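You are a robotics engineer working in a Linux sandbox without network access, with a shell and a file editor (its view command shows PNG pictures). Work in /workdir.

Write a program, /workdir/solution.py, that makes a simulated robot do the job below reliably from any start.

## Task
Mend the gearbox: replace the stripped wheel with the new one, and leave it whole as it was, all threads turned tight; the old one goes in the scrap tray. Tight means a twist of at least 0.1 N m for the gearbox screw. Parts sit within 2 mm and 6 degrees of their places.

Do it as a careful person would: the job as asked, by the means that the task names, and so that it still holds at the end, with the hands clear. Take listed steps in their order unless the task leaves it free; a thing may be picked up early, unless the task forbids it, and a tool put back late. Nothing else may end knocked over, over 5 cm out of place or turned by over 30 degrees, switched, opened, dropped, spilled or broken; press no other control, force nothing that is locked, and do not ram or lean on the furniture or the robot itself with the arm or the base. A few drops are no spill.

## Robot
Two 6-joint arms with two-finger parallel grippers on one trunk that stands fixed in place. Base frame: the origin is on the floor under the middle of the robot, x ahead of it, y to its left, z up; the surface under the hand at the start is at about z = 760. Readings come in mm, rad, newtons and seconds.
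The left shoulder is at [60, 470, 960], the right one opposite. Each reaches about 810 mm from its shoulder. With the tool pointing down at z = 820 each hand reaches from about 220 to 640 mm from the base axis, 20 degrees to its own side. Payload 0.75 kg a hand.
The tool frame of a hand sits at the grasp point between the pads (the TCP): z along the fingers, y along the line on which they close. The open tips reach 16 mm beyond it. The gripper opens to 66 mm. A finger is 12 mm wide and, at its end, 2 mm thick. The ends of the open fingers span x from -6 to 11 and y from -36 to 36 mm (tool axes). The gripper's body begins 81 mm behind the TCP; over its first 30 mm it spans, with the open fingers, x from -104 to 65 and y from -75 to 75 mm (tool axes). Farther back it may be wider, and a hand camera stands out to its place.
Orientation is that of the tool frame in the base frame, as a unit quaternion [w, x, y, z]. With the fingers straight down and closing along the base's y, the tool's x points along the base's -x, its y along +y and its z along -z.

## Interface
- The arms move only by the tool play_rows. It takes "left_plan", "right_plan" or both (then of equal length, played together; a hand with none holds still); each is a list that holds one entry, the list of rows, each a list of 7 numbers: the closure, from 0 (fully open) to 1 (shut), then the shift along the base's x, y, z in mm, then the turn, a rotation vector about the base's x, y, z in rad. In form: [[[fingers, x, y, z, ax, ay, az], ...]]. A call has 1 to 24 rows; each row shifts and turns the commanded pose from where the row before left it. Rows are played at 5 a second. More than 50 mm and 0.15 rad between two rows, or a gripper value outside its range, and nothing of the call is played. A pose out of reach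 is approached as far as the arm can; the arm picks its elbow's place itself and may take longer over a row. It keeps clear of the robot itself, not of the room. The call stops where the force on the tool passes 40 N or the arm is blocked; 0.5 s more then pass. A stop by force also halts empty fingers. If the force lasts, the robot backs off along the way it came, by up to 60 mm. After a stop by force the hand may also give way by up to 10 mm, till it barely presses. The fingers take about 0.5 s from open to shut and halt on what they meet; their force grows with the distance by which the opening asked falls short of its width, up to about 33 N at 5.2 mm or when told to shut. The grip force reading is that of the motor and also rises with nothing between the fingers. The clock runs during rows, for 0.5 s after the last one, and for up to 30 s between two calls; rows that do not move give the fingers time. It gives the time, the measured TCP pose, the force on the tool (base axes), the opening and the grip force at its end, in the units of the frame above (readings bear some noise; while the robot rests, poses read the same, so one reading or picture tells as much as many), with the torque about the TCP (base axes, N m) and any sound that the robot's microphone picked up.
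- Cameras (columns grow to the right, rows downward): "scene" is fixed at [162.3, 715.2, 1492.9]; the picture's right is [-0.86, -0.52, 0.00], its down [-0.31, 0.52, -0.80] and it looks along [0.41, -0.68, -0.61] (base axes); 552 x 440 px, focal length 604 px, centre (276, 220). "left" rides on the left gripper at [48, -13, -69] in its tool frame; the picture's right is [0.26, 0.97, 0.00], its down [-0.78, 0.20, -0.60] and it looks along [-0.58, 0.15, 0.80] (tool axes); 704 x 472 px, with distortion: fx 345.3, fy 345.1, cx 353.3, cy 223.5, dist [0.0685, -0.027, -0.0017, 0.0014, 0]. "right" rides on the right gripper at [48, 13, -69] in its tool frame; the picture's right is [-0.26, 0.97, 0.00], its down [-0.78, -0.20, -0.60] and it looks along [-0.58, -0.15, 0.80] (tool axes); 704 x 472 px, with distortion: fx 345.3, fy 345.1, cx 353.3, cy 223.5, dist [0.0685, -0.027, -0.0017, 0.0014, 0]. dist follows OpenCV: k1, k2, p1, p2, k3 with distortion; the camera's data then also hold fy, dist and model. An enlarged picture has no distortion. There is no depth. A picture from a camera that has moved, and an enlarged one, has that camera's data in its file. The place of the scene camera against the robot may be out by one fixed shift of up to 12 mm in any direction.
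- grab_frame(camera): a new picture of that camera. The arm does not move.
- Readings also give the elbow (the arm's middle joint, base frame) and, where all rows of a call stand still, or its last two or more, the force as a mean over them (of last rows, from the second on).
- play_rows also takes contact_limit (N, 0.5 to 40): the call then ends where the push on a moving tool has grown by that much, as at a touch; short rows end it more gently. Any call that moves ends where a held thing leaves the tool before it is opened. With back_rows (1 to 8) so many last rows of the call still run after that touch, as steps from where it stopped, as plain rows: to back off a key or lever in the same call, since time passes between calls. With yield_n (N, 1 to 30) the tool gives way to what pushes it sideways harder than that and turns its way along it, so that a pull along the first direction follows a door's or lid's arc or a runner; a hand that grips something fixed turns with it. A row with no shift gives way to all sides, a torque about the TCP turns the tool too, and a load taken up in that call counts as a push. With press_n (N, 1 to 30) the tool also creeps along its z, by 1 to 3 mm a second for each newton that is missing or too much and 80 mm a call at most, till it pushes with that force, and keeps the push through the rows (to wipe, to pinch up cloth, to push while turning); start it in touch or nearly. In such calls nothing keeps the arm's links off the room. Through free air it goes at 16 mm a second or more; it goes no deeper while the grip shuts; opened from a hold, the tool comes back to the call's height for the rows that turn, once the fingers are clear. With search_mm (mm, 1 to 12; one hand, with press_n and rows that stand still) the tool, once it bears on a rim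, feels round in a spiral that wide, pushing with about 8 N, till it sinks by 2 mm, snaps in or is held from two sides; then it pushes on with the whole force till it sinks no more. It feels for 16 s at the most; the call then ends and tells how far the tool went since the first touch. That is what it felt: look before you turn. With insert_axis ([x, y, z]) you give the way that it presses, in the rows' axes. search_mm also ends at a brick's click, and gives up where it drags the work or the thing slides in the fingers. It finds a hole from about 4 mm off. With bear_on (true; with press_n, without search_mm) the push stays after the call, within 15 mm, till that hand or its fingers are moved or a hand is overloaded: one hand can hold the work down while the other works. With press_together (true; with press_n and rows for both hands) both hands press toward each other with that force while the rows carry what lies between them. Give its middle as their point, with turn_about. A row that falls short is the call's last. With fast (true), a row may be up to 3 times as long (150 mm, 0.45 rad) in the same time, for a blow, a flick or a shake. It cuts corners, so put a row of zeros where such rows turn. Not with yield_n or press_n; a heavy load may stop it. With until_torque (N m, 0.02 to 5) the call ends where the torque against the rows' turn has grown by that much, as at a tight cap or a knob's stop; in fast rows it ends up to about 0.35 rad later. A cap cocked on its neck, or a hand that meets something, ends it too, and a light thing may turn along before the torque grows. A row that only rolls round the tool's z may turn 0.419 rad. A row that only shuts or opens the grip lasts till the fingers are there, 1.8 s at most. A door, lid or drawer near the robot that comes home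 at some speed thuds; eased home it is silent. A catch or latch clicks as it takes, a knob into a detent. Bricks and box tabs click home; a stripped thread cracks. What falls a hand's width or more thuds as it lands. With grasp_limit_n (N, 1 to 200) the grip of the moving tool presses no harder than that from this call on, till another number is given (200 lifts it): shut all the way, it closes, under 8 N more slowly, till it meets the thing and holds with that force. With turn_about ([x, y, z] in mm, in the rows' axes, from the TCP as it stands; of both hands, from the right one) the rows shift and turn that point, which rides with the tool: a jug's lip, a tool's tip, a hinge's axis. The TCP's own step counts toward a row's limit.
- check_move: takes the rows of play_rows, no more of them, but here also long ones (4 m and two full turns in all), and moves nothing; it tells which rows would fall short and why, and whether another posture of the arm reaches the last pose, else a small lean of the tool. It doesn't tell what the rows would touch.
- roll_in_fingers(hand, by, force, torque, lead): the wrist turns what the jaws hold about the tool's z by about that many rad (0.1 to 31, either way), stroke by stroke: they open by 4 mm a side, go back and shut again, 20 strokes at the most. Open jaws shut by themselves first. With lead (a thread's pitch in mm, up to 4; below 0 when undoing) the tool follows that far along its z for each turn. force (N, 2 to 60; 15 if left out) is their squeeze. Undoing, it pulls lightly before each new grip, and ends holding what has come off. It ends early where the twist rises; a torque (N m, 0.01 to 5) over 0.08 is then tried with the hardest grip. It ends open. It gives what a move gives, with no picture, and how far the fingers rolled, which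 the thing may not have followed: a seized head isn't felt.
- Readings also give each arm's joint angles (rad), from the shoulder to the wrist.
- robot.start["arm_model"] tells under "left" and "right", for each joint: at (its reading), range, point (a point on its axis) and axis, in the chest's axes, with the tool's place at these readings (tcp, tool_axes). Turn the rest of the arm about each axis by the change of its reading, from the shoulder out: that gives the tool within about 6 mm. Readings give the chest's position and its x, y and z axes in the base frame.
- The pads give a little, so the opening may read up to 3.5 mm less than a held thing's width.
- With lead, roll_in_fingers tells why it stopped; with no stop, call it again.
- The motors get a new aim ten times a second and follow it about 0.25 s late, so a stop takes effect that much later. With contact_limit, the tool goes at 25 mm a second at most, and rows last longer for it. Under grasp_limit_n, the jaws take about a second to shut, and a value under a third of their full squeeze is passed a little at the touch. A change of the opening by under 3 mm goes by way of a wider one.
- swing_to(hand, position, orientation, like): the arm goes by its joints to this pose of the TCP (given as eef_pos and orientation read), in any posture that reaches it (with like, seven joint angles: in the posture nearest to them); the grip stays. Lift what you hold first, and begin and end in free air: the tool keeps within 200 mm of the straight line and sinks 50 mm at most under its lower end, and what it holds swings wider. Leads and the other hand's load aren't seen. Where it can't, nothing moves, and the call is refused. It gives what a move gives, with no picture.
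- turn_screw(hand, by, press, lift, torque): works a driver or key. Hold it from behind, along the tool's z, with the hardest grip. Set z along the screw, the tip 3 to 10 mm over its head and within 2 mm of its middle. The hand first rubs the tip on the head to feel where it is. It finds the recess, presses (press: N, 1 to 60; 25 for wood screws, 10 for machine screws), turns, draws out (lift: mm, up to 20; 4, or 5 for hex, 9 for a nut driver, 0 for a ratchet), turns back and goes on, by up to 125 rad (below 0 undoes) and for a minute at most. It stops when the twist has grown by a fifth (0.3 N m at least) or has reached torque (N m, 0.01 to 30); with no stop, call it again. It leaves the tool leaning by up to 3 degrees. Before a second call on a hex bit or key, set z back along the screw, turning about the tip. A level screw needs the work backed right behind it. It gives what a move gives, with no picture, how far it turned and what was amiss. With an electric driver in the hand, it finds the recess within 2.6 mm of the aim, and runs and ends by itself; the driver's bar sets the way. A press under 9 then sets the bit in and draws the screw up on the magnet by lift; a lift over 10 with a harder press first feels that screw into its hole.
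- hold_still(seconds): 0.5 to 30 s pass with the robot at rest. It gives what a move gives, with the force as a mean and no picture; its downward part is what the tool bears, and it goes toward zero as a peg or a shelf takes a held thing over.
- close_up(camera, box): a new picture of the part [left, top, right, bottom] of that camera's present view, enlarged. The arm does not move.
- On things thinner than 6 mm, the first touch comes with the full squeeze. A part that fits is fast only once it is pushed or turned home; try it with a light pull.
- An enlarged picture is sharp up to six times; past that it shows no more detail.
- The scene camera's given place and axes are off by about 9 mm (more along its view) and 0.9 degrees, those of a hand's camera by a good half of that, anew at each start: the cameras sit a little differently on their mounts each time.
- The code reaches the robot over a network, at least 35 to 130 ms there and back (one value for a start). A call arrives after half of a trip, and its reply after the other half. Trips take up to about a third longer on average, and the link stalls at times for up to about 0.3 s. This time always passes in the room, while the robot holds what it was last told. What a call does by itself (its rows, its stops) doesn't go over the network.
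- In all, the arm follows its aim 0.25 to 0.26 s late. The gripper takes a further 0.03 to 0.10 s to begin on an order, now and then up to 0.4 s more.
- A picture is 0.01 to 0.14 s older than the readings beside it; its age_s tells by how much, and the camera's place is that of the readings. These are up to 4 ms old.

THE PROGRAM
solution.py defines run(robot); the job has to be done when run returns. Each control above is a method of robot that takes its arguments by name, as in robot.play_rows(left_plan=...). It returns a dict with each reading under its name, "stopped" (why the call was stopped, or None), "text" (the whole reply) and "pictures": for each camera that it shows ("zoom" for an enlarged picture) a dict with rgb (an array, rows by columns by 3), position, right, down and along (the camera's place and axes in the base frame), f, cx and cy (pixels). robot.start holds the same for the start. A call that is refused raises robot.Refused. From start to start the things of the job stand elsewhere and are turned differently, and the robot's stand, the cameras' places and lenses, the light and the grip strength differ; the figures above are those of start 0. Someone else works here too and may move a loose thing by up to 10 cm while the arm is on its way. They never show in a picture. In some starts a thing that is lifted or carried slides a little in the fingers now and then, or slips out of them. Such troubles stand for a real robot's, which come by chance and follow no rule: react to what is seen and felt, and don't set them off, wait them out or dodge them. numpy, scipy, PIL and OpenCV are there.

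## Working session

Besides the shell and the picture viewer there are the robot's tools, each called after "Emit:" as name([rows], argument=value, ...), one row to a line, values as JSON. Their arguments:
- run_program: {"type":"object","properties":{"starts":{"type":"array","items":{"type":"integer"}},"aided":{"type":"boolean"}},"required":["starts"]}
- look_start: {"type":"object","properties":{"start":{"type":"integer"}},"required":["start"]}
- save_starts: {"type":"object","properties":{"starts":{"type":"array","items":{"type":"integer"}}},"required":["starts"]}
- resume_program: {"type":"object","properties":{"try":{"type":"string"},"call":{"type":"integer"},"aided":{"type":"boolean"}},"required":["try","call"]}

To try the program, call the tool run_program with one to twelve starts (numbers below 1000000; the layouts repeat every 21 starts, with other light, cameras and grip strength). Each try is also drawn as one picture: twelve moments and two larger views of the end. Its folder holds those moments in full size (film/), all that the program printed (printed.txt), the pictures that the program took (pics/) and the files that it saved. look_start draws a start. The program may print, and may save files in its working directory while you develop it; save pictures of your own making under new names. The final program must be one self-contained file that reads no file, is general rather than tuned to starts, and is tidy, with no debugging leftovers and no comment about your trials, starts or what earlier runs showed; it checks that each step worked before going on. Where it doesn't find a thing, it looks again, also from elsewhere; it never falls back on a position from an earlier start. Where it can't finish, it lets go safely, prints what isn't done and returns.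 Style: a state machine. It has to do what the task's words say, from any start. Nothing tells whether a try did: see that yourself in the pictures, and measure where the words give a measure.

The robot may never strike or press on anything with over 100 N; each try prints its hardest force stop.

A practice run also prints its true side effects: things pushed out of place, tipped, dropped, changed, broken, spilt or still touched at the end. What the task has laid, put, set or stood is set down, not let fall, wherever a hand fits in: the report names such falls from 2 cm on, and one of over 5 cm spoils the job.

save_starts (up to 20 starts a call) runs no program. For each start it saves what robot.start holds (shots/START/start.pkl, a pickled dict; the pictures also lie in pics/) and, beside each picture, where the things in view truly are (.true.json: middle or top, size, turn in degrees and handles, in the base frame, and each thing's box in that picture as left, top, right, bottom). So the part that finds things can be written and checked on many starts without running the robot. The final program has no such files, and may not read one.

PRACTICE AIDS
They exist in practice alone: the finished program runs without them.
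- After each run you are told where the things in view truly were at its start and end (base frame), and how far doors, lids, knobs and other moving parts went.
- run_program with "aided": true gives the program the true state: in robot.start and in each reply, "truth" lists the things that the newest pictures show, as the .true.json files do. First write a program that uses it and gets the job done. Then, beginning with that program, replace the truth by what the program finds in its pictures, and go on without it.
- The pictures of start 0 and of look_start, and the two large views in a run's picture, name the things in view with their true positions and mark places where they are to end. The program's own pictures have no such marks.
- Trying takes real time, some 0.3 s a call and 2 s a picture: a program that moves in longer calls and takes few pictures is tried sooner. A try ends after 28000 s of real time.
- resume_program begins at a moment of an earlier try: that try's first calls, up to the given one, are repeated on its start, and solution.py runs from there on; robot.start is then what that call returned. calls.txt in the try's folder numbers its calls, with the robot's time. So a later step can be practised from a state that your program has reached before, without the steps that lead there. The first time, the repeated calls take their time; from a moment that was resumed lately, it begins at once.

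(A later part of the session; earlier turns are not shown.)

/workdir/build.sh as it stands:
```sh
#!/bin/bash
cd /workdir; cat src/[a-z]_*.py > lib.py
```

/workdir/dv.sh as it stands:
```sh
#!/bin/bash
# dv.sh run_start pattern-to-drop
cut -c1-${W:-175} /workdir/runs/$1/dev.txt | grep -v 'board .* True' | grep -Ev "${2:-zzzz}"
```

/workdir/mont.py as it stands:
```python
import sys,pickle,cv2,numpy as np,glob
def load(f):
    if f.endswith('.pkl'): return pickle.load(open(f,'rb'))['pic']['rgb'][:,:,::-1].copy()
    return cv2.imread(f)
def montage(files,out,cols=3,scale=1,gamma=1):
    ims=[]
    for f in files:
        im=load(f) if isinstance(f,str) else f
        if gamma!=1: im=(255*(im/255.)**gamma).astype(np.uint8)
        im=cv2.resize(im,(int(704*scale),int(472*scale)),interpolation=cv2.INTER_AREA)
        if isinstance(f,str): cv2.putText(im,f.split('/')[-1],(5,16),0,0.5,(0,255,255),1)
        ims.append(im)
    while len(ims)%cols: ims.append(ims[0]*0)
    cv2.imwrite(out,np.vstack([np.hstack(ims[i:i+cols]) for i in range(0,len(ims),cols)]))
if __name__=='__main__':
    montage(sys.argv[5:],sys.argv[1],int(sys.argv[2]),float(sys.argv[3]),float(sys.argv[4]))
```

```bash
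cd /workdir; for s in 133 139; do echo "#### $s"; W=190 ./dv.sh 049_start$s 'head|stroke|land x|ncc|rise|screw \(|fingers (left|right)|None|False \(.*dir|housing|seated|=====' | tail -28 | grep -v 'does not get'; done;  echo "### 138"; W=190 ./dv.sh 049_start138 'fingers (left|right)|None|False \(.*dir' | sed -n '/COVER_OFF/,/RING_OFF/p;/COVER_ON/,/DO_UP/p;/TIGHT/,+32p'
```

```text
#### 133
[344 566]   pick thrust ring (49.5,98.9,-0.3 y66.6 t1.0) lean 9.0 rel 10 room 4.9 29.6
[347 572]    down x1 miss (-0.3,-0.7,-1.3) lead (-0.6,1.0,-5.6,1.3,0.2,-3.7) F [0.6, 0.8, 7.4] bend 1.50
[349 575]   picked gap 28.8 F [-0.2, 0.0, -5.9]
[351 577]   DROP thrust ring (8.4,24.6,74.5 y57.7 t0.5)
[354 580] fit the thrust ring: the thrust ring has left the fingers
[361 587]   slant thrust ring 130 True (11.9,23.3,29.0 y75.0 t21.4) dir 72 n65 s0.76 dev0.2 brass T(11,25,26 y-99 t23) 3.5s
[364 596]   slant thrust ring 20 True (11.5,22.3,30.0 y-174.5 t34.8) dir 102 n65 s0.72 dev0.3 brass T(11,25,26 y-99 t23) 3.6s
[364 596]   pick thrust ring (11.5,22.3,30.0 y-174.5 t34.8) lean 28.5 rel 7 room -0.4 46.0
[367 607]    down x1 miss (-6.2,-1.6,-11.6) lead (-4.1,2.2,-8.0,-4.9,2.4,-3.9) F [-3.5, 7.5, 19.3] bend 1.69
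[375 617]   slant thrust ring 20 True (12.9,22.5,32.4 y-35.6 t40.4) dir 118 n73 s0.82 dev0.7 brass T(11,25,26 y-101 t25) 2.9s
[375 617]   pick thrust ring (12.9,22.5,32.4 y-35.6 t40.4) lean 40.4 rel 0 room -1.5 37.0
[378 628]    down x1 miss (-7.3,2.2,-17.8) lead (-2.1,-0.4,-4.9,-10.9,1.6,3.5) F [-6.4, 10.0, 17.3] bend 1.87
[386 637]   slant thrust ring 20 True (14.4,21.4,29.7 y-119.6 t36.3) dir 131 n65 s0.71 dev0.2 brass T(12,25,27 y-101 t24) 2.7s
[386 637]   pick thrust ring (14.4,21.4,29.7 y-119.6 t36.3) lean 37.0 rel 8 room -1.2 49.2
[389 647]    down x1 miss (-7.0,1.5,-18.3) lead (-2.1,1.5,-4.3,-1.2,-0.9,-0.9) F [-6.7, 11.7, 22.2] bend 1.83
[397 656]   slant thrust ring 20 True (16.6,20.7,28.7 y-130.3 t34.7) dir 127 n68 s0.71 dev0.1 brass T(13,24,26 y-101 t24) 2.8s
[397 656]   pick thrust ring (16.6,20.7,28.7 y-130.3 t34.7) lean 28.4 rel 8 room -0.9 32.7
[400 666]    down x1 miss (-5.5,0.5,-17.9) lead (0.9,0.9,-7.9,-0.9,0.5,-1.6) F [-8.4, 12.3, 24.1] bend 1.69
[408 675]   slant thrust ring 20 True (13.9,23.4,33.9 y26.3 t22.4) dir 129 n72 s0.72 dev0.1 brass T(13,24,26 y-99 t22) 2.6s
[408 675]   pick thrust ring (13.9,23.4,33.9 y26.3 t22.4) lean 26.9 rel 8 room -0.8 44.0
[422 707]    down x12 miss (1.2,3.6,-3.1) lead (-0.6,-0.7,-4.5,-4.1,-1.1,2.5) F [-0.3, -1.3, 16.4] bend 1.67
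[423 708] Not done: fit the thrust ring; fit the cover; turn the screws tight; take the hands away
[426 713] END t 713 cpu 101
#### 139
[257 456] take off the thrust ring: the thrust ring has left the fingers
[261 460]   slant thrust ring 130 True (-12.5,20.7,30.2 y-143.3 t36.9) dir 145 n68 s0.78 dev0.6 brass T(-15,22,26 y-86 t19) 2.9s
[264 467]   slant thrust ring 20 True (-12.7,21.0,29.5 y109.8 t18.7) dir 144 n62 s0.69 dev0.1 brass T(-15,22,26 y-86 t19) 3.1s
[264 467]   pick thrust ring (-12.7,21.0,29.5 y109.8 t18.7) lean 18.7 rel 0 room -1.2 54.7
[278 502]    down x12 miss (-0.6,1.7,-5.1) lead (1.2,1.6,-5.6,-1.5,-1.0,2.7) F [-3.1, 1.2, 18.1] bend 1.61
[283 508]   slant thrust ring 20 True (-12.8,19.7,30.5 y95.5 t55.4) dir 142 n64 s0.74 dev0.0 brass T(-16,22,28 y-85 t11) 3.1s
[283 508]   pick thrust ring (-12.8,19.7,30.5 y95.5 t55.4) lean 37.1 rel 22 room -0.9 45.1
[286 518]    down x1 miss (-8.4,2.2,-15.8) lead (1.2,2.7,-4.9,-5.8,-2.8,5.9) F [-2.9, 7.6, 17.6] bend 1.89
[291 524]   slant thrust ring 20 True (-13.3,19.6,31.3 y-123.5 t57.5) dir 139 n65 s0.75 dev0.1 brass T(-16,22,28 y-85 t11) 2.9s
[291 524]   pick thrust ring (-13.3,19.6,31.3 y-123.5 t57.5) lean 33.8 rel 30 room -0.9 50.9
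[294 534]    down x1 miss (-2.8,4.1,-13.1) lead (1.2,1.2,-6.4,-4.5,-1.0,0.5) F [-3.8, 7.0, 17.1] bend 1.72
[299 540]   slant thrust ring 20 True (-13.2,19.4,30.6 y-14.5 t56.0) dir 137 n62 s0.72 dev0.1 brass T(-16,22,28 y-85 t11) 3.4s
[299 540]   pick thrust ring (-13.2,19.4,30.6 y-14.5 t56.0) lean 37.6 rel 22 room -0.8 44.6
[302 551]    down x1 miss (-2.9,2.9,-14.3) lead (0.5,-0.2,-5.3,1.5,-1.4,-5.5) F [-5.2, 8.3, 18.1] bend 1.83
[307 557]   slant thrust ring 20 True (-14.6,21.5,29.3 y176.5 t11.8) dir 162 n59 s0.69 dev0.1 brass T(-16,22,28 y-85 t11) 3.4s
[307 557]   pick thrust ring (-14.6,21.5,29.3 y176.5 t11.8) lean 11.4 rel 8 room -1.3 43.6
[310 568]    down x1 miss (-0.2,0.9,-14.3) lead (1.7,0.6,-6.6,-0.1,0.5,-3.2) F [-5.1, 9.2, 17.8] bend 1.32
[315 574]   slant thrust ring 20 True (-13.0,19.0,30.5 y114.9 t60.0) dir 130 n63 s0.73 dev0.1 brass T(-16,22,28 y-85 t10) 3.3s
[315 574]   pick thrust ring (-13.0,19.0,30.5 y114.9 t60.0) lean 7.5 rel 52 room -1.4 53.5
[329 607]    down x12 miss (-0.4,2.0,-2.5) lead (1.7,1.1,-8.7,-2.4,1.2,-0.5) F [-1.4, 1.5, 15.2] bend 1.38
[330 613] Not done: take off the thrust ring; put the stripped wheel in the scrap tray; fit the new wheel; fit the thrust ring; fit the cover; turn the screws tight; take the hands away
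[333 618] END t 618 cpu 91
### 138
[241 433] ===== COVER_OFF
[245 439]   spot new wheel 160 (-33.3,192.7,-0.0 y0.5 t0.3) n67 s1.00 dev0.4 light T(-33,193,0 y146 t0) 0.4s
[248 442]   spot new wheel 25 (-32.6,192.6,-0.2 y-1.0 t0.6) n115 s0.96 dev0.9 light T(-33,193,0 y146 t0) 0.3s
[252 447]   spot cover 25 (0.4,0.2,33.9 y55.4 t0.5) n125 s0.83 dev0.5 dark T(0,0,34 y-124 t0) 2.7s
[252 447]   pick cover (0.4,0.2,33.9 y55.4 t0.5) lean 9.8 rel 10 room 12.7 68.2
[255 455]    down x1 miss (-0.3,-1.5,-0.2) lead (-1.5,-1.0,-1.5,-1.2,-6.8,-3.0) F [0.6, -0.1, 2.8] bend 1.61
[257 457]   picked gap 28.2 F [-0.5, 1.2, -4.4]
[258 458] STOP swing_to: stopped (left hand): the held thing left the tool; the commanded pose is now the measured one
[258 458] take off the cover: the left arm was stopped: stopped (left hand): the held thing left the tool; the commanded pose is now the measured one
[259 459] ===== COVER_OFF
[262 463]   spot new wheel 25 (-32.4,192.5,-0.2 y-1.9 t0.3) n112 s0.93 dev0.6 light T(-33,193,0 y146 t0) 0.3s
[266 468]   spot cover 25 (0.5,0.2,36.8 y57.3 t4.1) n118 s0.81 dev0.8 dark T(-1,1,34 y-131 t4) 1.5s
[266 468]   pick cover (0.5,0.2,36.8 y57.3 t4.1) lean 14.1 rel 10 room 15.2 67.8
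[269 474]    down x1 miss (-0.3,-0.2,-0.7) lead (-1.0,0.8,-3.1,-1.2,-6.8,-3.2) F [1.5, -1.1, 3.7] bend 1.70
[271 477]   picked gap 26.6 F [-0.2, 0.5, -6.4]
[274 479]   hold cover True gap 26.6 (37.0,131.4,77.0 y91.4 t0.7) n76 s0.68 dev1.6 step (0.3,-0.1,-0.5,1.4,1.0,8.5) T(37,132,76 y-89 t1)
[275 482]    down x1 miss (0.9,-0.8,0.7) lead (-0.1,0.7,-3.8,0.4,-5.5,-0.3) F [-1.1, 2.6, 2.3] bend 1.91
[277 484]   lowered 0.4 (36.7,129.7,0.4 y100.2 t0.5) F [-1.7, 2.3, 6.9] gap 26.6
[277 484]   release cover (36.7,129.7,0.4 y100.2 t0.5)
[283 491]   spot cover 25 (36.5,130.6,0.2 y100.1 t0.7) n131 s0.91 dev0.8 dark T(37,130,0 y-80 t0) 2.8s
[283 491] ===== RING_OFF
[451 726] ===== COVER_ON
[454 729]   housing (-1.5,-0.1,-0.0 y55.8 t0.0) n133 s0.84 dev1.3
[454 729]   seated cover False (-1.4,0.1,30.7 y55.6 t0.9) n86 s0.58 dev1.3 light T(37,130,0 y-80 t0)
[458 734]   spot cover 25 (36.3,130.6,0.0 y100.2 t0.7) n131 s0.89 dev0.7 dark T(37,130,0 y-80 t0) 2.9s
[458 734]   pick cover (36.3,130.6,0.0 y100.2 t0.7) lean 9.3 rel 10 room 33.6 60.1
[461 742]    down x1 miss (0.4,0.4,-0.0) lead (2.4,2.0,-2.5,-3.3,1.0,2.2) F [2.9, -0.8, 3.3] bend 1.90
[463 745]   picked gap 26.8 F [-1.2, -0.2, -6.3]
[466 748]   hold cover True gap 26.8 (-4.9,-2.3,71.8 y53.2 t0.7) n93 s0.84 dev1.5 step (-0.1,0.0,0.5,0.3,-1.0,2.4) T(-4,-3,71 y-127 t1)
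[469 754]    down x3 miss (-0.5,-0.4,1.0) lead (0.8,-2.2,-3.1,-5.1,0.4,0.8) F [-1.2, 1.4, 2.2] bend 1.58
[472 757]   lowered 0.6 (-1.7,0.8,34.5 y55.9 t1.0) F [-5.0, 6.0, 2.9] gap 26.8
[472 757]   release cover (-1.7,0.8,34.5 y55.9 t1.0)
[478 763]   seated cover True (-1.5,0.5,34.0 y55.5 t0.7) n125 s0.84 dev1.3 dark T(-1,0,34 y-124 t0)
[478 763] ===== DO_UP_SCREWS
[698 1144] TIGHT left lean 0 weak [-167.0, 171.0, 169.0, 167.0] full 138.0
[702 1148]    head (-0.4,6.5,52.8)
[705 1152]    head (1.2,5.9,52.8)
[705 1152]   rise 5.21 top 52.01 (-29.9,-38.9,0.0) T(32,46,47 y138 t0) T(-31,-39,56 y-49 t57)
[709 1158]    head (1.6,-0.1,52.0)
[709 1158]   ncc 0.22 (-28.8,-39.0,0.0) T(32,46,47 y138 t0) T(-31,-39,56 y-49 t57)
[721 1183]    down x12 miss (5.8,2.1,3.7) lead (-1.7,-0.2,-2.8,-3.3,1.4,-0.9) F [-2.6, 6.9, 11.6] bend 1.38
[721 1183]    land x10 miss (5.8,2.1,-0.3) shift (-0.2,-2.8) F [-2.6, 6.9, 11.6] gap 21.3 bend 1.38
[721 1183] turn the screws tight: the left hand does not get down to its place
[722 1185] ===== DO_UP_SCREWS
[725 1188]    head (-1.4,0.5,52.0)
[728 1192]    head (0.9,3.6,52.0)
[728 1192]   rise 0.95 top 47.75 (-28.9,-37.1,0.0) T(31,46,47 y138 t0) T(-32,-40,56 y-48 t57)
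[732 1195]    head (1.5,0.0,47.8)
[732 1195]   ncc 0.10 (-27.8,-37.1,0.0) T(31,46,47 y138 t0) T(-32,-40,56 y-48 t57)
[745 1220]    down x12 miss (-0.6,1.7,-5.3) lead (-1.7,-4.5,-4.6,-3.3,1.4,2.5) F [-0.6, 6.2, 22.6] bend 1.35
[745 1220]    land x10 miss (-0.6,1.7,-9.3) shift (-4.5,-4.6) F [-0.6, 6.2, 22.6] gap 21.1 bend 1.35
[746 1221] turn the screws tight: the left hand does not get down to its place
[747 1222] ===== DO_UP_SCREWS
[750 1225]    head (-0.1,0.3,47.8)
[753 1229]    head (-0.4,-0.3,47.8)
[753 1229]   rise 0.21 top 47.01 (-28.1,-37.2,0.0) T(31,46,47 y138 t0) T(-31,-41,56 y-48 t57)
[757 1233]    head (0.1,0.1,47.0)
[757 1233]   ncc 0.11 (-28.0,-37.1,0.0) T(31,46,47 y138 t0) T(-31,-41,56 y-48 t57)
[770 1258]    down x12 miss (-0.9,2.0,-5.2) lead (-1.7,-3.3,-4.6,-3.3,0.9,-0.1) F [-1.5, 7.5, 22.2] bend 1.35
[770 1258]    land x10 miss (-0.9,2.0,-9.2) shift (-3.3,-4.6) F [-1.5, 7.5, 22.2] gap 21.9 bend 1.35
[771 1259] turn the screws tight: the left hand does not get down to its place
[772 1261] ===== DO_UP_SCREWS
[775 1263]    head (0.0,0.5,47.0)
[778 1267]    head (0.0,-0.8,47.0)
[778 1267]   rise -0.78 top 46.02 (-28.0,-37.3,0.0) T(31,46,47 y139 t0) T(-31,-41,56 y-48 t57)
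[782 1272]    head (0.4,-0.6,46.0)
[782 1272]   ncc 0.86 (-27.7,-37.7,0.0) T(31,46,47 y139 t0) T(-31,-41,56 y-48 t57)
```

```bash
cd /workdir; W=150 ./dv.sh 049_start143 'head|stroke|land x|ncc|rise|screw \(|fingers (left|right)|spot.*None' | sed -n '/DROP/,$p' | head -30; ls runs/049_start143/v03*slant* | head -8; ls runs/049_start138/v07[0-2]*head* runs/049_start138/v047* runs/049_start139/v026*; python3 mont.py v/m.png 3 0.66 1 runs/049_start138/v0478_seated.jpg runs/049_start138/v0702_head.jpg runs/049_start138/v0705_head.jpg runs/049_start139/v0264_slant.jpg runs/049_start139/v0283_slant.jpg runs/049_start133/v0375_slant.jpg $(ls runs/049_start143/v03*slant* | head -6)
```

```text
[296 511]   DROP stripped wheel (31.2,-84.1,74.2 y-20.0 t0.8)
[299 515] put the stripped wheel in the scrap tray: the stripped wheel has left the fingers
[300 516] ===== SCRAP_WHEEL
[303 520]   spot scrap tray 25 (94.0,-271.0,6.2 y-0.2 t0.3) n93 s0.73 dev0.8 red T(95,-270,0 y-90 t0) 0.8s
[306 524]   slant stripped wheel 130 False (22.1,-79.3,19.5 y97.4 t19.7) dir 84 n41 s0.37 dev0.3 tan T(5,-77,4 y-102 t92) 3.0s
[310 534]   slant stripped wheel 160 False (-8.5,-61.8,11.8 y45.8 t38.7) dir 9 n57 s0.52 dev0.4 tan T(5,-77,4 y-102 t92) 2.5s
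[313 541]   slant stripped wheel 160 False (30.3,-65.0,10.3 y-6.8 t63.6) dir -83 n61 s0.54 dev0.1 tan T(5,-77,4 y-102 t92) 2.9s
[318 553]   slant stripped wheel 160 False (49.6,-153.8,-7.3 y131.1 t10.6) dir -159 n58 s0.51 dev0.1 tan T(5,-77,4 y-102 t92) 3.0s
[321 561]   slant stripped wheel 160 False (8.6,-112.2,-8.1 y-62.6 t27.9) dir 10 n48 s0.41 dev0.1 tan T(5,-77,4 y-102 t92) 3.2s
[326 573]   slant stripped wheel 160 False (-37.9,-286.2,33.1 y-35.1 t39.0) dir 115 n5 s0.71 dev0.0 None T(5,-77,4 y-102 t92) 2.8s
[331 584]   slant stripped wheel 160 False (-15.5,-37.8,85.5 y-33.1 t64.6) dir 60 n42 s0.47 dev0.2 tan T(5,-77,4 y-102 t92) 2.8s
[334 593]   slant stripped wheel 160 False (267.9,185.5,27.2 y-54.0 t32.2) dir 151 n48 s0.40 dev0.3 dark T(5,-77,4 y-102 t92) 2.9s
[337 601]   slant stripped wheel 160 False (-22.5,58.1,36.3 y175.7 t2.9) dir -8 n30 s0.43 dev0.3 dark T(5,-77,4 y-102 t92) 3.0s
[340 610]   slant stripped wheel 160 False (-101.4,123.5,59.3 y148.9 t35.7) dir 30 n15 s0.47 dev0.1 brass T(5,-77,4 y-102 t92) 3.2s
[343 619]   slant stripped wheel 160 False (246.1,352.0,55.2 y30.1 t35.2) dir -150 n43 s0.36 dev0.1 dark T(5,-77,4 y-102 t92) 2.4s
[348 630]   slant stripped wheel 160 False (-25.7,-17.6,-2.6 y8.9 t16.5) dir 89 n56 s0.52 dev0.2 tan T(5,-77,4 y-102 t92) 2.2s
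[351 637]   slant stripped wheel 160 False (-7.2,-62.1,8.1 y119.8 t41.5) dir 2 n57 s0.51 dev0.1 tan T(5,-77,4 y-102 t92) 2.4s
[356 649]   slant stripped wheel 160 False (22.2,-77.5,21.9 y53.0 t45.3) dir 54 n33 s0.41 dev0.7 tan T(5,-77,4 y-102 t92) 2.3s
[359 655]   slant stripped wheel 160 False (-48.3,96.7,18.5 y-27.1 t29.9) dir -161 n29 s0.25 dev0.4 light T(5,-77,4 y-102 t92) 2.3s
[364 666]   slant stripped wheel 160 False (25.0,-112.8,71.7 y-124.5 t48.0) dir -134 n67 s0.56 dev0.1 dark T(5,-77,4 y-102 t92) 2.2s
[369 677]   slant stripped wheel 160 False (13.3,3.8,3.5 y129.2 t37.9) dir 49 n19 s0.70 dev0.2 dark T(5,-77,4 y-102 t92) 2.5s
[372 685]   slant stripped wheel 160 False (121.7,104.3,23.1 y102.6 t62.3) dir -162 n10 s0.83 dev0.2 None T(5,-77,4 y-102 t92) 2.4s
[375 692]   slant stripped wheel 160 False (16.5,173.9,-0.5 y-140.8 t0.7) dir -142 n107 s0.99 dev0.5 light T(5,-77,4 y-102 t92) 2.8s
[378 700]   slant stripped wheel 160 False (-161.7,215.1,1.7 y-56.2 t60.6) dir -5 n15 s0.56 dev0.0 light T(5,-77,4 y-102 t92) 2.7s
[378 700] too many looks
[378 700] END t 700 cpu 150
runs/049_start143/v0306_slant.jpg
runs/049_start143/v0310_slant.jpg
runs/049_start143/v0313_slant.jpg
runs/049_start143/v0318_slant.jpg
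runs/049_start143/v0321_slant.jpg
runs/049_start143/v0326_slant.jpg
runs/049_start143/v0331_slant.jpg
runs/049_start143/v0334_slant.jpg
runs/049_start138/v0478_seated.jpg
runs/049_start138/v0702_head.jpg
runs/049_start138/v0705_head.jpg
runs/049_start138/v0709_head.jpg
runs/049_start138/v0725_head.jpg
runs/049_start138/v0728_head.jpg
runs/049_start139/v0261_slant.jpg
runs/049_start139/v0261_spot.jpg
runs/049_start139/v0264_slant.jpg
```

View /workdir/v/m.png

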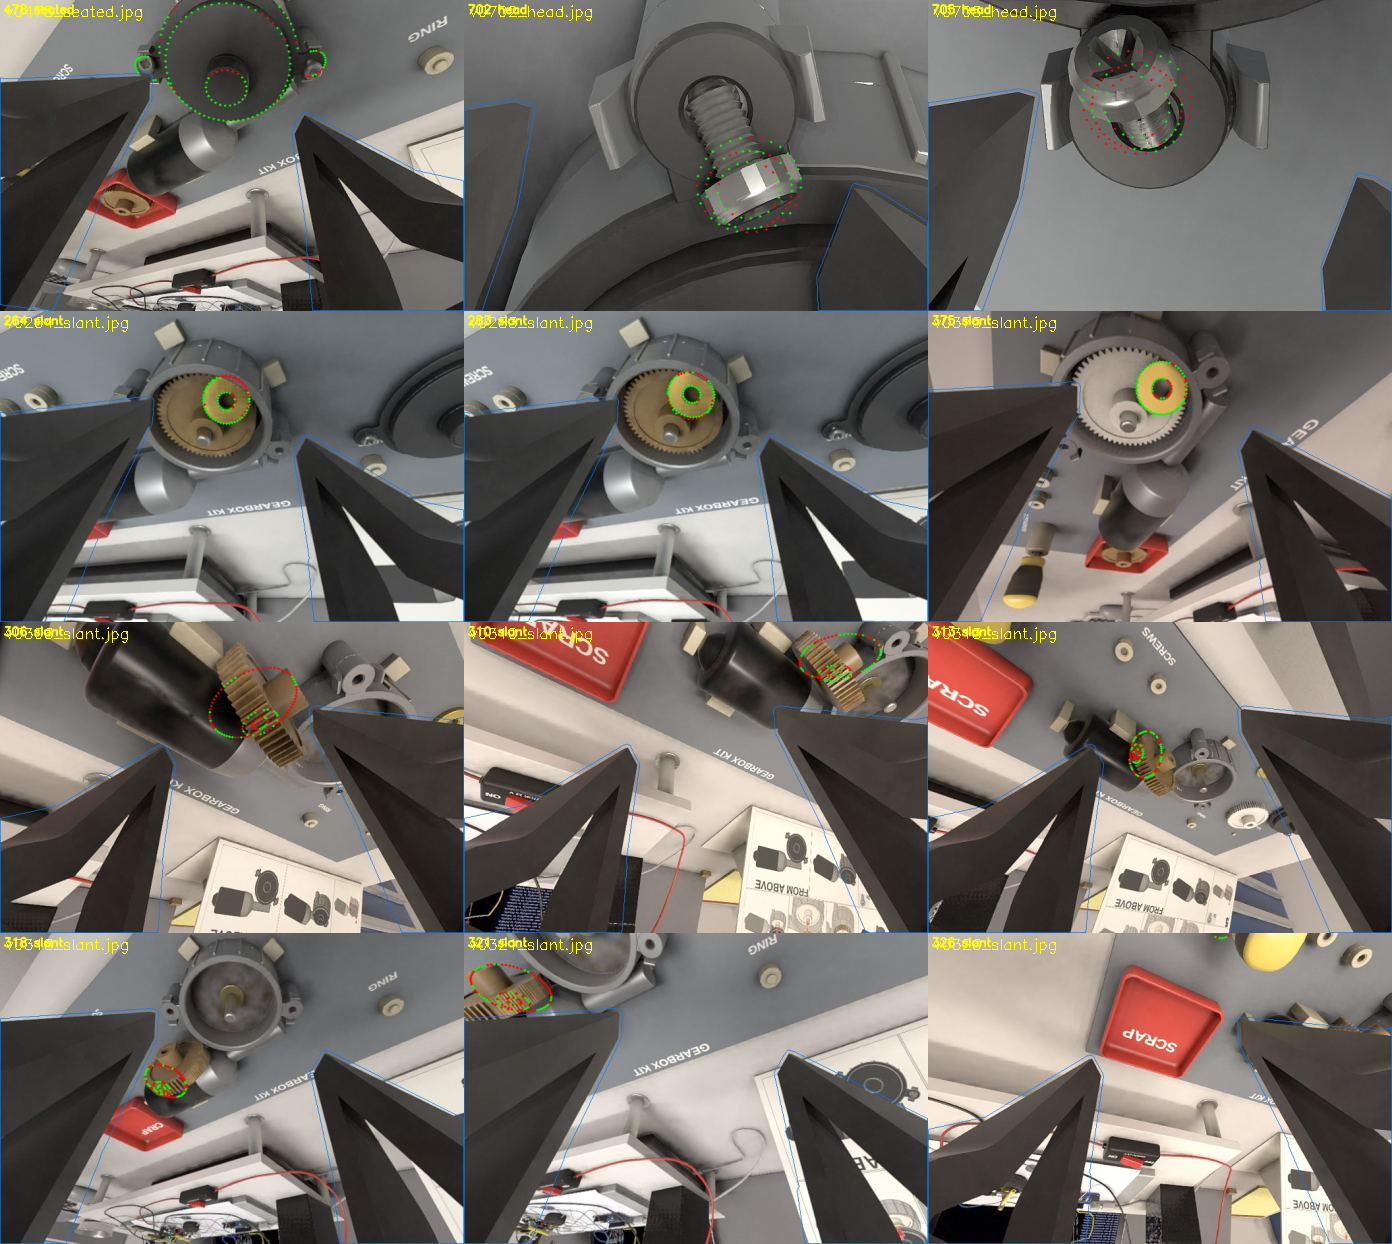

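```bash
cd /workdir && cp solution_048.py solution.py && cp src_048/* src/ && ./build.sh && diff lib.py solution_048.py && echo same && wc -l src/* solution.py && ls
```

```text
same
    92 src/a_geometry.py
   302 src/b_vision.py
   130 src/c_models.py
   385 src/d_arm.py
   160 src/e_screws.py
   417 src/f_job.py
   145 src/g_states.py
  1631 solution.py
  3262 total
__pycache__
an1.py
an2.py
an3.py
an5.py
an6.py
ba0.py
ba1.py
ba2.py
ba3.pkl
ba3.py
ba4.pkl
ba4.py
build.sh
chk.py
cmdq.py
dev.py
dev_chaos.py
dev_full.py
dev_tight.py
dv.sh
ed.py
exp_parts.py
fing0.py
fing1.py
fr1.py
fr2.py
fr3.py
geo.py
harness.py
harness_old.py
kin.py
kin1.py
lab0.py
lib.py
m1.py
m10.py
m11.py
m12.py
m13.py
m14.py
m15.py
m16.py
m17.py
m18.py
m19.py
m2.py
m20.py
m3.py
m4.py
m5.py
m6.py
m7.py
m8.py
m9.py
meas.py
mont.py
pics
poses0.pkl
poses1.pkl
r2.py
reach.py
runs
shots
solution.py
solution_048.py
src
src_048
src_old
src_old2
src_old3
src_old4
src_old5
st.py
start0
t1.py
t2.py
t3.py
t4.py
v
viz.py
```

```bash
cd /workdir && cat src/f_job.py
```

```text
# ---------------------------------------------------------------- finding and moving the parts

BOARD_HEIGHT = 772.0
CARRY_HEIGHT = 76.0
ASKEW = 0.3  # rad of tilt from which a part is first laid flat
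# Where each camera first looks at the board from: the point below the hand, its height, the hand's roll.
SURVEY = {"right": [((0, -70), 170, 0.0), ((10, -130), 150, 1.7), ((-10, -90), 140, -1.7), ((-20, -50), 115, 0.3)],
          "left": [((10, 70), 170, 0.0), ((20, 130), 150, -1.7), ((10, 90), 140, 1.7), ((10, 50), 115, -0.3)]}
SEARCH = [(20, 200), (110, 180), (-40, 110), (80, 300), (-60, 280), (90, 40), (0, 0),
          (-50, -120), (90, -140), (60, -270)]
LEVEL = [2, 2, .4, .02, .02, .1]
TILTED = [4, 4, 6, .2, .2, .1]
SLANTED = [3, 3, 5, .12, .12, .15]
SEATED = [.5, .5, 3, .03, .03, .03]
HELD = [3, .7, 3, .02, .1, .03]
SLID = [4, .7, 4, .05, .3, .1]


def aloft(pose):
    return raised(pose, CARRY_HEIGHT + 45 * np.sin(tilt_of(pose)) - pose[2, 3])


def propped(part, azimuth, angle):
    """The pose, from lying flat, of a part that is tipped on its rim along an azimuth."""
    rim = np.sign(angle) * part.radius * heading(azimuth)
    return frame(rim, angle * np.cross(UP, heading(azimuth))) @ frame(-rim)


def discs(part, pose):
    return [(*carry(pose, (x, 0, 0))[:2], radius) for x, radius in part.footprint]


def recognised(view, part, fit, share=0.6):
    x, y = fit.pose[:2, 3]
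    return (fit.share > share and fit.count > 0.3 * len(part.shape.points) and -160 < x < 185 and abs(y) < 420
            and view.colour(carry(fit.pose, part.face)) == part.colour)


def lying_flat(part, pose):
    """The pose made level, at the height at which the part can lie there."""
    point = pose[:3, 3] * [1, 1, 0]
    if part is TRAY or np.abs(point - TRAY_PLACE).max() < 45:
        height = TRAY_PLACE[2]
    elif norm(point) < 20:
        height = part.seat
    else:
        height = 0 if np.all(np.abs(point - BOARD_MIDDLE)[:2] < np.array(BOARD_SIZE) / 2) else -BOARD_THICKNESS
    return frame(point + UP * height, UP * yaw_of(pose))


def spot(view, part, guess, half):
    """The pose of a part in a view, sought in a square round a guess; None if it is not there."""
    def merit(fit):
        return fit.score - 10 * abs(np.sin(yaw_of(fit.pose) - yaw_of(guess)))

    if part is TRAY:
        view = view.in_red()
    seeds = [guess] + [pose for _, pose in view.likely_places(part.shape, guess, half, 1, 3)]
    seeds = [lying_flat(part, seed) for seed in seeds]
    if not part.round:
        seeds = [seed @ frame(turn=UP * yaw) for seed in seeds for yaw in np.arange(12) * np.pi / 12]
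    fits = sorted((Fit([view], part.shape, seed, LEVEL, reaches=(5, 3)) for seed in seeds), key=merit, reverse=True)
    level = [fit for fit in fits if recognised(view, part, fit)]
    if level and level[0].share > 0.8:
        return level[0].pose
    tilted = [Fit([view], part.shape, fit.guess, TILTED, starts=12, reaches=(10, 6)) for fit in fits[:3]]
    ranked = [(merit(fit) + 6, fit) for fit in level]
    ranked += [(merit(fit), fit) for fit in tilted if recognised(view, part, fit)]
    return max(ranked, key=lambda entry: entry[0])[1].pose if ranked else None


def spot_slanted(view, part, point, half, share):
    """The pose of a part that leans on something or lies on top of it."""
    yaws = [0.0] if part.round else np.arange(12) * np.pi / 12
    fit = max((Fit([view], part.shape, seed, SLANTED, starts=3, reaches=(10, 6))
               for seed in view.likely_slants(part, point, half)), key=lambda fit: fit.score)
    fit = max((Fit([view], part.shape, fit.pose @ frame(turn=UP * yaw), SLANTED) for yaw in yaws),
              key=lambda fit: fit.score)
    return fit.pose if recognised(view, part, fit, share) else None


def hints(view, part, point, half):
    """Poses in which a view seems to show the part: on the board, on the table beside it, or askew."""
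    for height in (0, -BOARD_THICKNESS):
        pose = spot(view, part, frame((*point[:2], height)), half)
        if pose is not None:
            yield pose
    pose = None if part is TRAY else spot_slanted(view, part, point, half, 0.55)
    if pose is not None:
        yield pose


class Bench:
    """Both arms, and what is known of where the parts are."""

    def __init__(self, robot):
        self.robot = robot
        self.arms = {name: Arm(robot, name) for name in ("right", "left")}
        self.at_work = None
        self.held = None
        self.gearbox = frame(turn=UP * EAR_BEARING)
        self.places = {part: self.seat(part) for part in (COVER, RING, OLD_WHEEL)}
        self.places[TRAY] = frame(TRAY_PLACE)
        self.taken = []  # discs on the board where something was in the way
        self.tried = []  # tool poses in which a part that lay badly was reached for

    def seat(self, part):
        return raised(self.gearbox, part.seat)

    def use(self, arm):
        """Park the other arm, so that this one has the room."""
        if self.at_work not in (None, arm):
            self.at_work.travel(self.at_work.rest_pose())
        self.at_work = arm
        return arm

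    def nearest_arm(self, *points):
        return min(self.arms.values(), key=lambda arm: max(arm.distance(point) for point in points))

    # -- looking

    def locate_kit(self, attempt):
        """Find the board, and teach each arm where it truly is. Each attempt looks from other places."""
        self.use(None)
        pictures = {}
        for arm in self.arms.values():
            arm.forget()
            if attempt:
                point = np.array([260 + 15 * attempt, arm.side * (230 - 15 * attempt), 1075])
                arm.travel(hand_pose(point, 0.2 * (-1) ** attempt), gap=FULL_GAP)
            pictures[arm] = [arm.picture() if attempt else arm.first_picture]
        views = {arm: arm.view_of(pictures[arm][0]) for arm in self.arms.values()}
        kit = find_board(views.values(), BOARD_HEIGHT)
        for arm, view in views.items():
            arm.rough_kit = kit
            arm.sight_board(view)
            arm.swing_to(arm.joints_for(arm.rest_pose()))
        for arm in self.arms.values():
            self.use(arm)
            sightings = 0
            for point, height, roll in SURVEY[arm.name]:
                away = np.r_[point, 0] - arm.shoulder * [1, 1, 0]
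                place = arm.shoulder * [1, 1, 0] + away * min(1, 545 / norm(away)) + UP * (height + 8 * attempt)
                arm.travel(hand_pose(place, bearing(away), roll=roll + 0.3 * np.sin(2 * attempt)), gap=FULL_GAP)
                pictures[arm].append(arm.picture())
                sightings += arm.sight_board(arm.view_of(pictures[arm][-1]))
            if sightings < 3 or not arm.sight_fingers(pictures[arm]):
                raise Trouble(f"the {arm.name} camera does not make out the board and the fingers")

    def look_at(self, arm, point, roll=0.0, distance=76):
        point = np.r_[point[:2], max(point[2], 30)]

        def outlook(lean):
            return [hand_pose(point, arm.azimuth(point), lean, roll, grip=(18 - 0.3 * distance, 0, distance))]

        self.use(arm).travel(*outlook(arm.least_lean(outlook)), gap=FULL_GAP)
        return arm.look()

    def look_for(self, arm, part, guess):
        """A view of the place where the part should be, and its pose there or None."""
        if part is not COVER and norm(guess[:2, 3]) < 8:
            view = self.open_gearbox(arm)
            if self.is_seated(part, view):
                return view, self.seat(part)
        else:
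            middle = carry(guess, UP * part.height / 2)
            roll = wrapped(bearing(-guess[:3, 2]) - arm.azimuth(middle)) * (tilt_of(guess) > ASKEW)
            view = self.look_at(arm, middle, np.clip(roll, -2.5, 2.5), distance=140 if part is TRAY else 76)
        flat = lying_flat(part, guess)
        if part is not TRAY and (tilt_of(guess) > ASKEW or guess[2, 3] > flat[2, 3] + 10):
            return view, spot_slanted(view, part, guess[:3, 3], 20, 0.62)
        return view, spot(view, part, guess, 25)

    def search(self, arm, part):
        """Looks where the part was last, round about there, and then from one lookout after the other."""
        last = self.places.get(part, frame((*SEARCH[0], 0)))
        if part in self.places:
            view, pose = self.look_for(arm, part, last)
            yield pose
            yield from (self.look_for(arm, part, hint)[1] for hint in hints(view, part, last[:3, 3], 130))
        for roll in (0.0, 1.7, -1.7):
            for point in sorted(np.c_[SEARCH, np.zeros(len(SEARCH))], key=lambda point: norm(point - last[:3, 3])):
                view = self.look_at(self.nearest_arm(point), point, roll, distance=150)
                yield from (self.look_for(arm, part, hint)[1] for hint in hints(view, part, point, 160))

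    def find(self, part, arm):
        """Where the part is now, as this arm sees it."""
        for pose in self.search(arm, part):
            if pose is not None:
                if part is COVER and pose[:3, 0] @ self.places[part][:3, 0] < 0:
                    pose = pose @ frame(turn=UP * np.pi)  # both ears look alike; it keeps the way round that it had
                self.places[part] = pose
                return pose
        raise Trouble(f"the {part.name} is nowhere to be seen")

    def open_gearbox(self, arm):
        """A view into the gearbox, which also tells how it stands in its cradle."""
        for roll in (0.0, 0.6, -0.6):
            view = self.look_at(arm, UP * 40, roll)
            fit = Fit([view], HOUSING, self.gearbox, [1.5, 1.5, .2, .003, .003, .02], starts=8)
            if fit.share > 0.48 and fit.count > 60:
                self.gearbox = frame(fit.pose[:3, 3] * [1, 1, 0], UP * yaw_of(fit.pose))
                return view
        raise Trouble("the open gearbox is not to be made out")

    def is_seated(self, part, view):
        fit = Fit([view], part.shape, self.seat(part), SEATED, starts=4)
        return recognised(view, part, fit, 0.48) and norm(fit.step[:3]) < 1.8 and norm(fit.step[3:]) < 0.06

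    def obstacles(self, part):
        """x, y and radius of what else takes up room on the board."""
        return np.array(FIXTURES + self.taken + [disc for other, pose in self.places.items() if other is not part
                                                 for disc in discs(other, pose)])

    def free_place(self, part, yaws):
        """A pose on the board, at one of these yaws, that leaves room round the part and is near the gearbox."""
        others = self.obstacles(part)

        def merit(pose):
            room = min((norm(others[:, :2] - (x, y), axis=1) - others[:, 2] - radius).min()
                       for x, y, radius in discs(part, pose))
            return min(room, 22) - 0.03 * norm(pose[:2, 3])

        rim = part.footprint[0][1]
        return max((frame((x, y, 0), UP * yaw) for yaw in yaws
                    for x in np.arange(rim - 88, 115, 6) for y in np.arange(70, 298 - rim, 6)), key=merit)

    def tray_floor(self, yaw=0.0):
        return frame(self.places[TRAY][:3, 3], UP * yaw)

    def spare_place(self, part, yaw):
        return self.tray_floor(yaw) if part is OLD_WHEEL else self.free_place(part, [yaw])

    def hindrance(self, part):
        """The way toward what the part leans on or lies too near to for a plain grip; None if it lies well."""
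        pose = self.places[part]
        if tilt_of(pose) > ASKEW:
            return -pose[:3, 2] * [1, 1, 0]
        if part is RING and norm(pose[:2, 3]) > 8:
            x, y, radius = min(self.obstacles(part), key=lambda disc: norm(disc[:2] - pose[:2, 3]) - disc[2])
            if norm((x, y) - pose[:2, 3]) < radius + 24:
                return (x, y, pose[2, 3]) - pose[:3, 3]
        return None

    # -- handling

    def rescues(self, arm, part, gap):
        """Ways to lay flat a part that lies askew or hemmed in: their merit, the grasp, and the pose to let go in."""
        source, fingers = self.places[part], finger_points(gap)
        toward = bearing(self.hindrance(part) @ source[:3, :3])
        for turn in (0, -0.5, 0.5, -1, 1):
            place = self.spare_place(part, yaw_of(self.gearbox) + turn)
            for azimuth, lean in product(toward + np.arange(12) * np.pi / 6, np.radians(np.arange(-60, 61, 7.5))):
                if part.round:
                    place = frame(place[:3, 3], UP * (arm.azimuth(place[:3, 3]) - azimuth + turn))
                grasp = grasp_pose(UP * part.tips, azimuth, lean)
                target = place @ propped(part, azimuth, lean - np.clip(lean, -0.3, 0.55))
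                palms = np.vstack([carry(pose @ grasp, PALM) for pose in (source, target)])
                headroom = min(clearance(palms), palms[:, 2].min() - 36)
                room = clearance(carry(source @ grasp, fingers))
                if headroom > 3 and room > -1.5:
                    failed = sum(norm(step_between(source @ grasp, tool) * [1, 1, 1, 60, 60, 60]) < 30
                                 for tool in self.tried)
                    awkward = 2 * abs(lean - 0.15) + abs(np.sin(azimuth - toward)) + 0.3 * abs(turn) + 2 * failed
                    yield 0.5 * min(headroom, 25) + 5 * min(room, 3) - 15 * awkward, grasp, target

    def salvage(self, arm, part):
        """Pick up a part that lies badly, in the best way that the arm reaches, and lay it flat."""
        source, gap = self.places[part], part.width + (8 if part is RING else 14)
        for _, grasp, target in sorted(self.rescues(arm, part, gap), key=lambda rescue: -rescue[0]):
            if all(arm.reaches(pose @ grasp, bend=0.55) for pose in (source, target, aloft(source), aloft(target))):
                self.tried.append(source @ grasp)
                self.pick(arm, part, source, source @ grasp, gap, within=(4, 3, 1.8))
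                return self.lay_down(target)
        raise Trouble(f"the {part.name} lies where the {arm.name} hand cannot take it")

    def find_ready(self, part, arm):
        """Find a part so that it can be taken; one that lies badly is first laid flat."""
        for _ in range(3):
            pose = self.find(part, arm)
            if self.hindrance(part) is None:
                return pose
            self.salvage(arm, part)
        raise Trouble(f"the {part.name} does not come to lie flat")

    def take(self, arm, part, target, azimuth):
        """Pick a part up where it was just seen, such that at the target the fingers lean along the azimuth."""
        def grasp(lean):
            return grasp_pose(UP * part.tips, azimuth - yaw_of(target), lean)

        source = self.places[part]
        if part.round:
            source = source @ frame(turn=UP * (arm.azimuth(source[:3, 3]) - azimuth + yaw_of(target) - yaw_of(source)))
        stations = (source, target, aloft(source), aloft(target))
        lean = arm.least_lean(lambda lean: [pose @ grasp(lean) for pose in stations])
        self.pick(arm, part, source, source @ grasp(lean), part.width + 14, within=(2, 2.5, 1.4))

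    def pick(self, arm, part, pose, tool, gap, within):
        rise = part.height - part.tips + 10
        self.use(arm).travel(raised(tool, rise + 8), gap=gap)
        arm.come_down(tool, rise, within)
        arm.set_gap(0)
        if abs(arm.gap - part.width) > 2.5:
            raise Trouble(f"the fingers missed the {part.name}")
        in_hand = inv(arm.tool) @ pose
        in_hand[1, 3] = (inv(tool) @ pose)[1, 3]
        self.held = (part, in_hand)
        self.lift()

    def lift(self):
        arm, (part, in_hand) = self.at_work, self.held
        rise = (aloft(arm.tool @ in_hand) - arm.tool @ in_hand)[2, 3]
        if rise > 0:
            arm.glide(*[raised(arm.tool, z) for z in np.linspace(0, rise, int(rise / 15) + 2)[1:]])
        self.check_grip()

    def check_grip(self):
        part = self.held[0]
        if abs(self.at_work.gap - part.width) > 3:
            raise Trouble(f"the {part.name} has left the fingers")

    def check_hold(self):
        """Make sure that the part is still in the fingers, and see how it sits there."""
        arm, (part, in_hand) = self.at_work, self.held
        self.check_grip()
        view = arm.look_closely(carry(arm.tool, TIP), 280) if part is RING else arm.view_of(arm.picture())
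        for spread, starts in ((HELD, 12), (SLID, 60)):
            fit = Fit([view], part.shape, arm.tool @ in_hand, spread, pivot=arm.tool @ frame((3, 0, 13)),
                      starts=starts, reaches=(16, 10, 6))
            if fit.share > 0.6:
                self.held = (part, inv(arm.tool) @ fit.pose)
                return True
        return False

    def carry_to(self, target):
        arm, (part, in_hand) = self.at_work, self.held
        start = aloft(arm.tool @ in_hand)
        way = step_between(start, aloft(target))
        count = int(max(norm(way[:3]) / 45, norm(way[3:]) / 0.3)) + 1
        arm.swing_to(arm.joints)
        arm.glide(*[stepped(start, way * k / count) @ inv(in_hand) for k in range(1, count + 1)], learn=0.6)

    def lay_down(self, target):
        """Carry the held part to a free place, and let go once it rests there."""
        arm, part = self.at_work, self.held[0]
        self.carry_to(target)
        self.check_hold()
        tool = target @ inv(self.held[1])
        arm.come_down(raised(tool, 10), 16, within=(3, 3, 3.5))
        if self.lower(tool, 10) > 5.5:
            self.taken.append((*target[:2, 3], 20))
            raise Trouble(f"something is in the way of the {part.name}")
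        self.release()

    def insert(self, target):
        """Carry the held part over the gearbox, bring it down to its seat and let go."""
        arm, part = self.at_work, self.held[0]
        self.carry_to(target)
        for nudge in [np.zeros(3)] * 2 + [1.3 * heading(k * TURN / 3) * (part is not RING) for k in range(3)]:
            if not self.check_hold():
                raise Trouble(f"the {part.name} sits badly in the fingers")
            tool = frame(nudge) @ target @ inv(self.held[1])
            arm.come_down(raised(tool, part.entry + 5), 16, within=(1.2, 1.0, 2.5))
            if part is RING:
                # Pressed, the thin ring would cock: it is set over the shaft's tip and slides the last few mm.
                on_tip = raised(tool, part.entry - 2)
                arm.go([arm.edge_to(on_tip)])
                if arm.miss(on_tip)[2] < -2:
                    arm.go([arm.edge_to(on_tip, press=1)])
                if arm.is_at(on_tip, within=(1.7, 1.4, 2.5)):
                    return self.release()
            elif self.lower(tool, part.entry + 5) < 4.5:
                return self.release()
            self.lift()
        raise Trouble(f"the {part.name} does not go down to its place")

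    def lower(self, tool, height):
        """Go down to a pose in steps and press lightly; tells how far above it the hand has come to a halt."""
        arm = self.at_work
        for z in np.linspace(height, -3, int((height + 3) / 9) + 2)[1:]:
            step = raised(tool, max(z, 0))
            arm.go([arm.edge_to(step, press=max(-z, 0))])
            if arm.miss(step)[2] < -5:
                break
        return -arm.miss(tool)[2]

    def release(self):
        arm, (part, in_hand) = self.at_work, self.held
        self.places[part], self.held = arm.tool @ in_hand, None
        arm.set_gap(part.width + 12)
        arm.glide(raised(arm.tool, part.height - part.tips + 20))

    def let_go(self):
        """Set down what is held, free the fingers and lift them clear."""
        arm = self.at_work
        for way in (self.set_aside, self.set_down):
            if self.held is not None and abs(arm.gap - self.held[0].width) < 3:
                try:
                    way(arm, *self.held)
                except (Trouble, self.robot.Refused) as trouble:
                    print(f"setting down: {trouble}")
        if self.held is not None:
            part, in_hand = self.held
            self.places[part], self.held = lying_flat(part, arm.tool @ in_hand), None
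        if arm is not None:
            arm.trace([min(max(arm.gap + 5, 14), FULL_GAP), arm.nudged(arm.joints, UP * 30)])

    def set_aside(self, arm, part, in_hand):
        self.lift()
        self.lay_down(self.spare_place(part, yaw_of(arm.tool @ in_hand)))

    def set_down(self, arm, part, in_hand):
        height = (arm.tool @ in_hand)[2, 3]
        self.lower(raised(arm.tool, -height), height)
        self.release()
```

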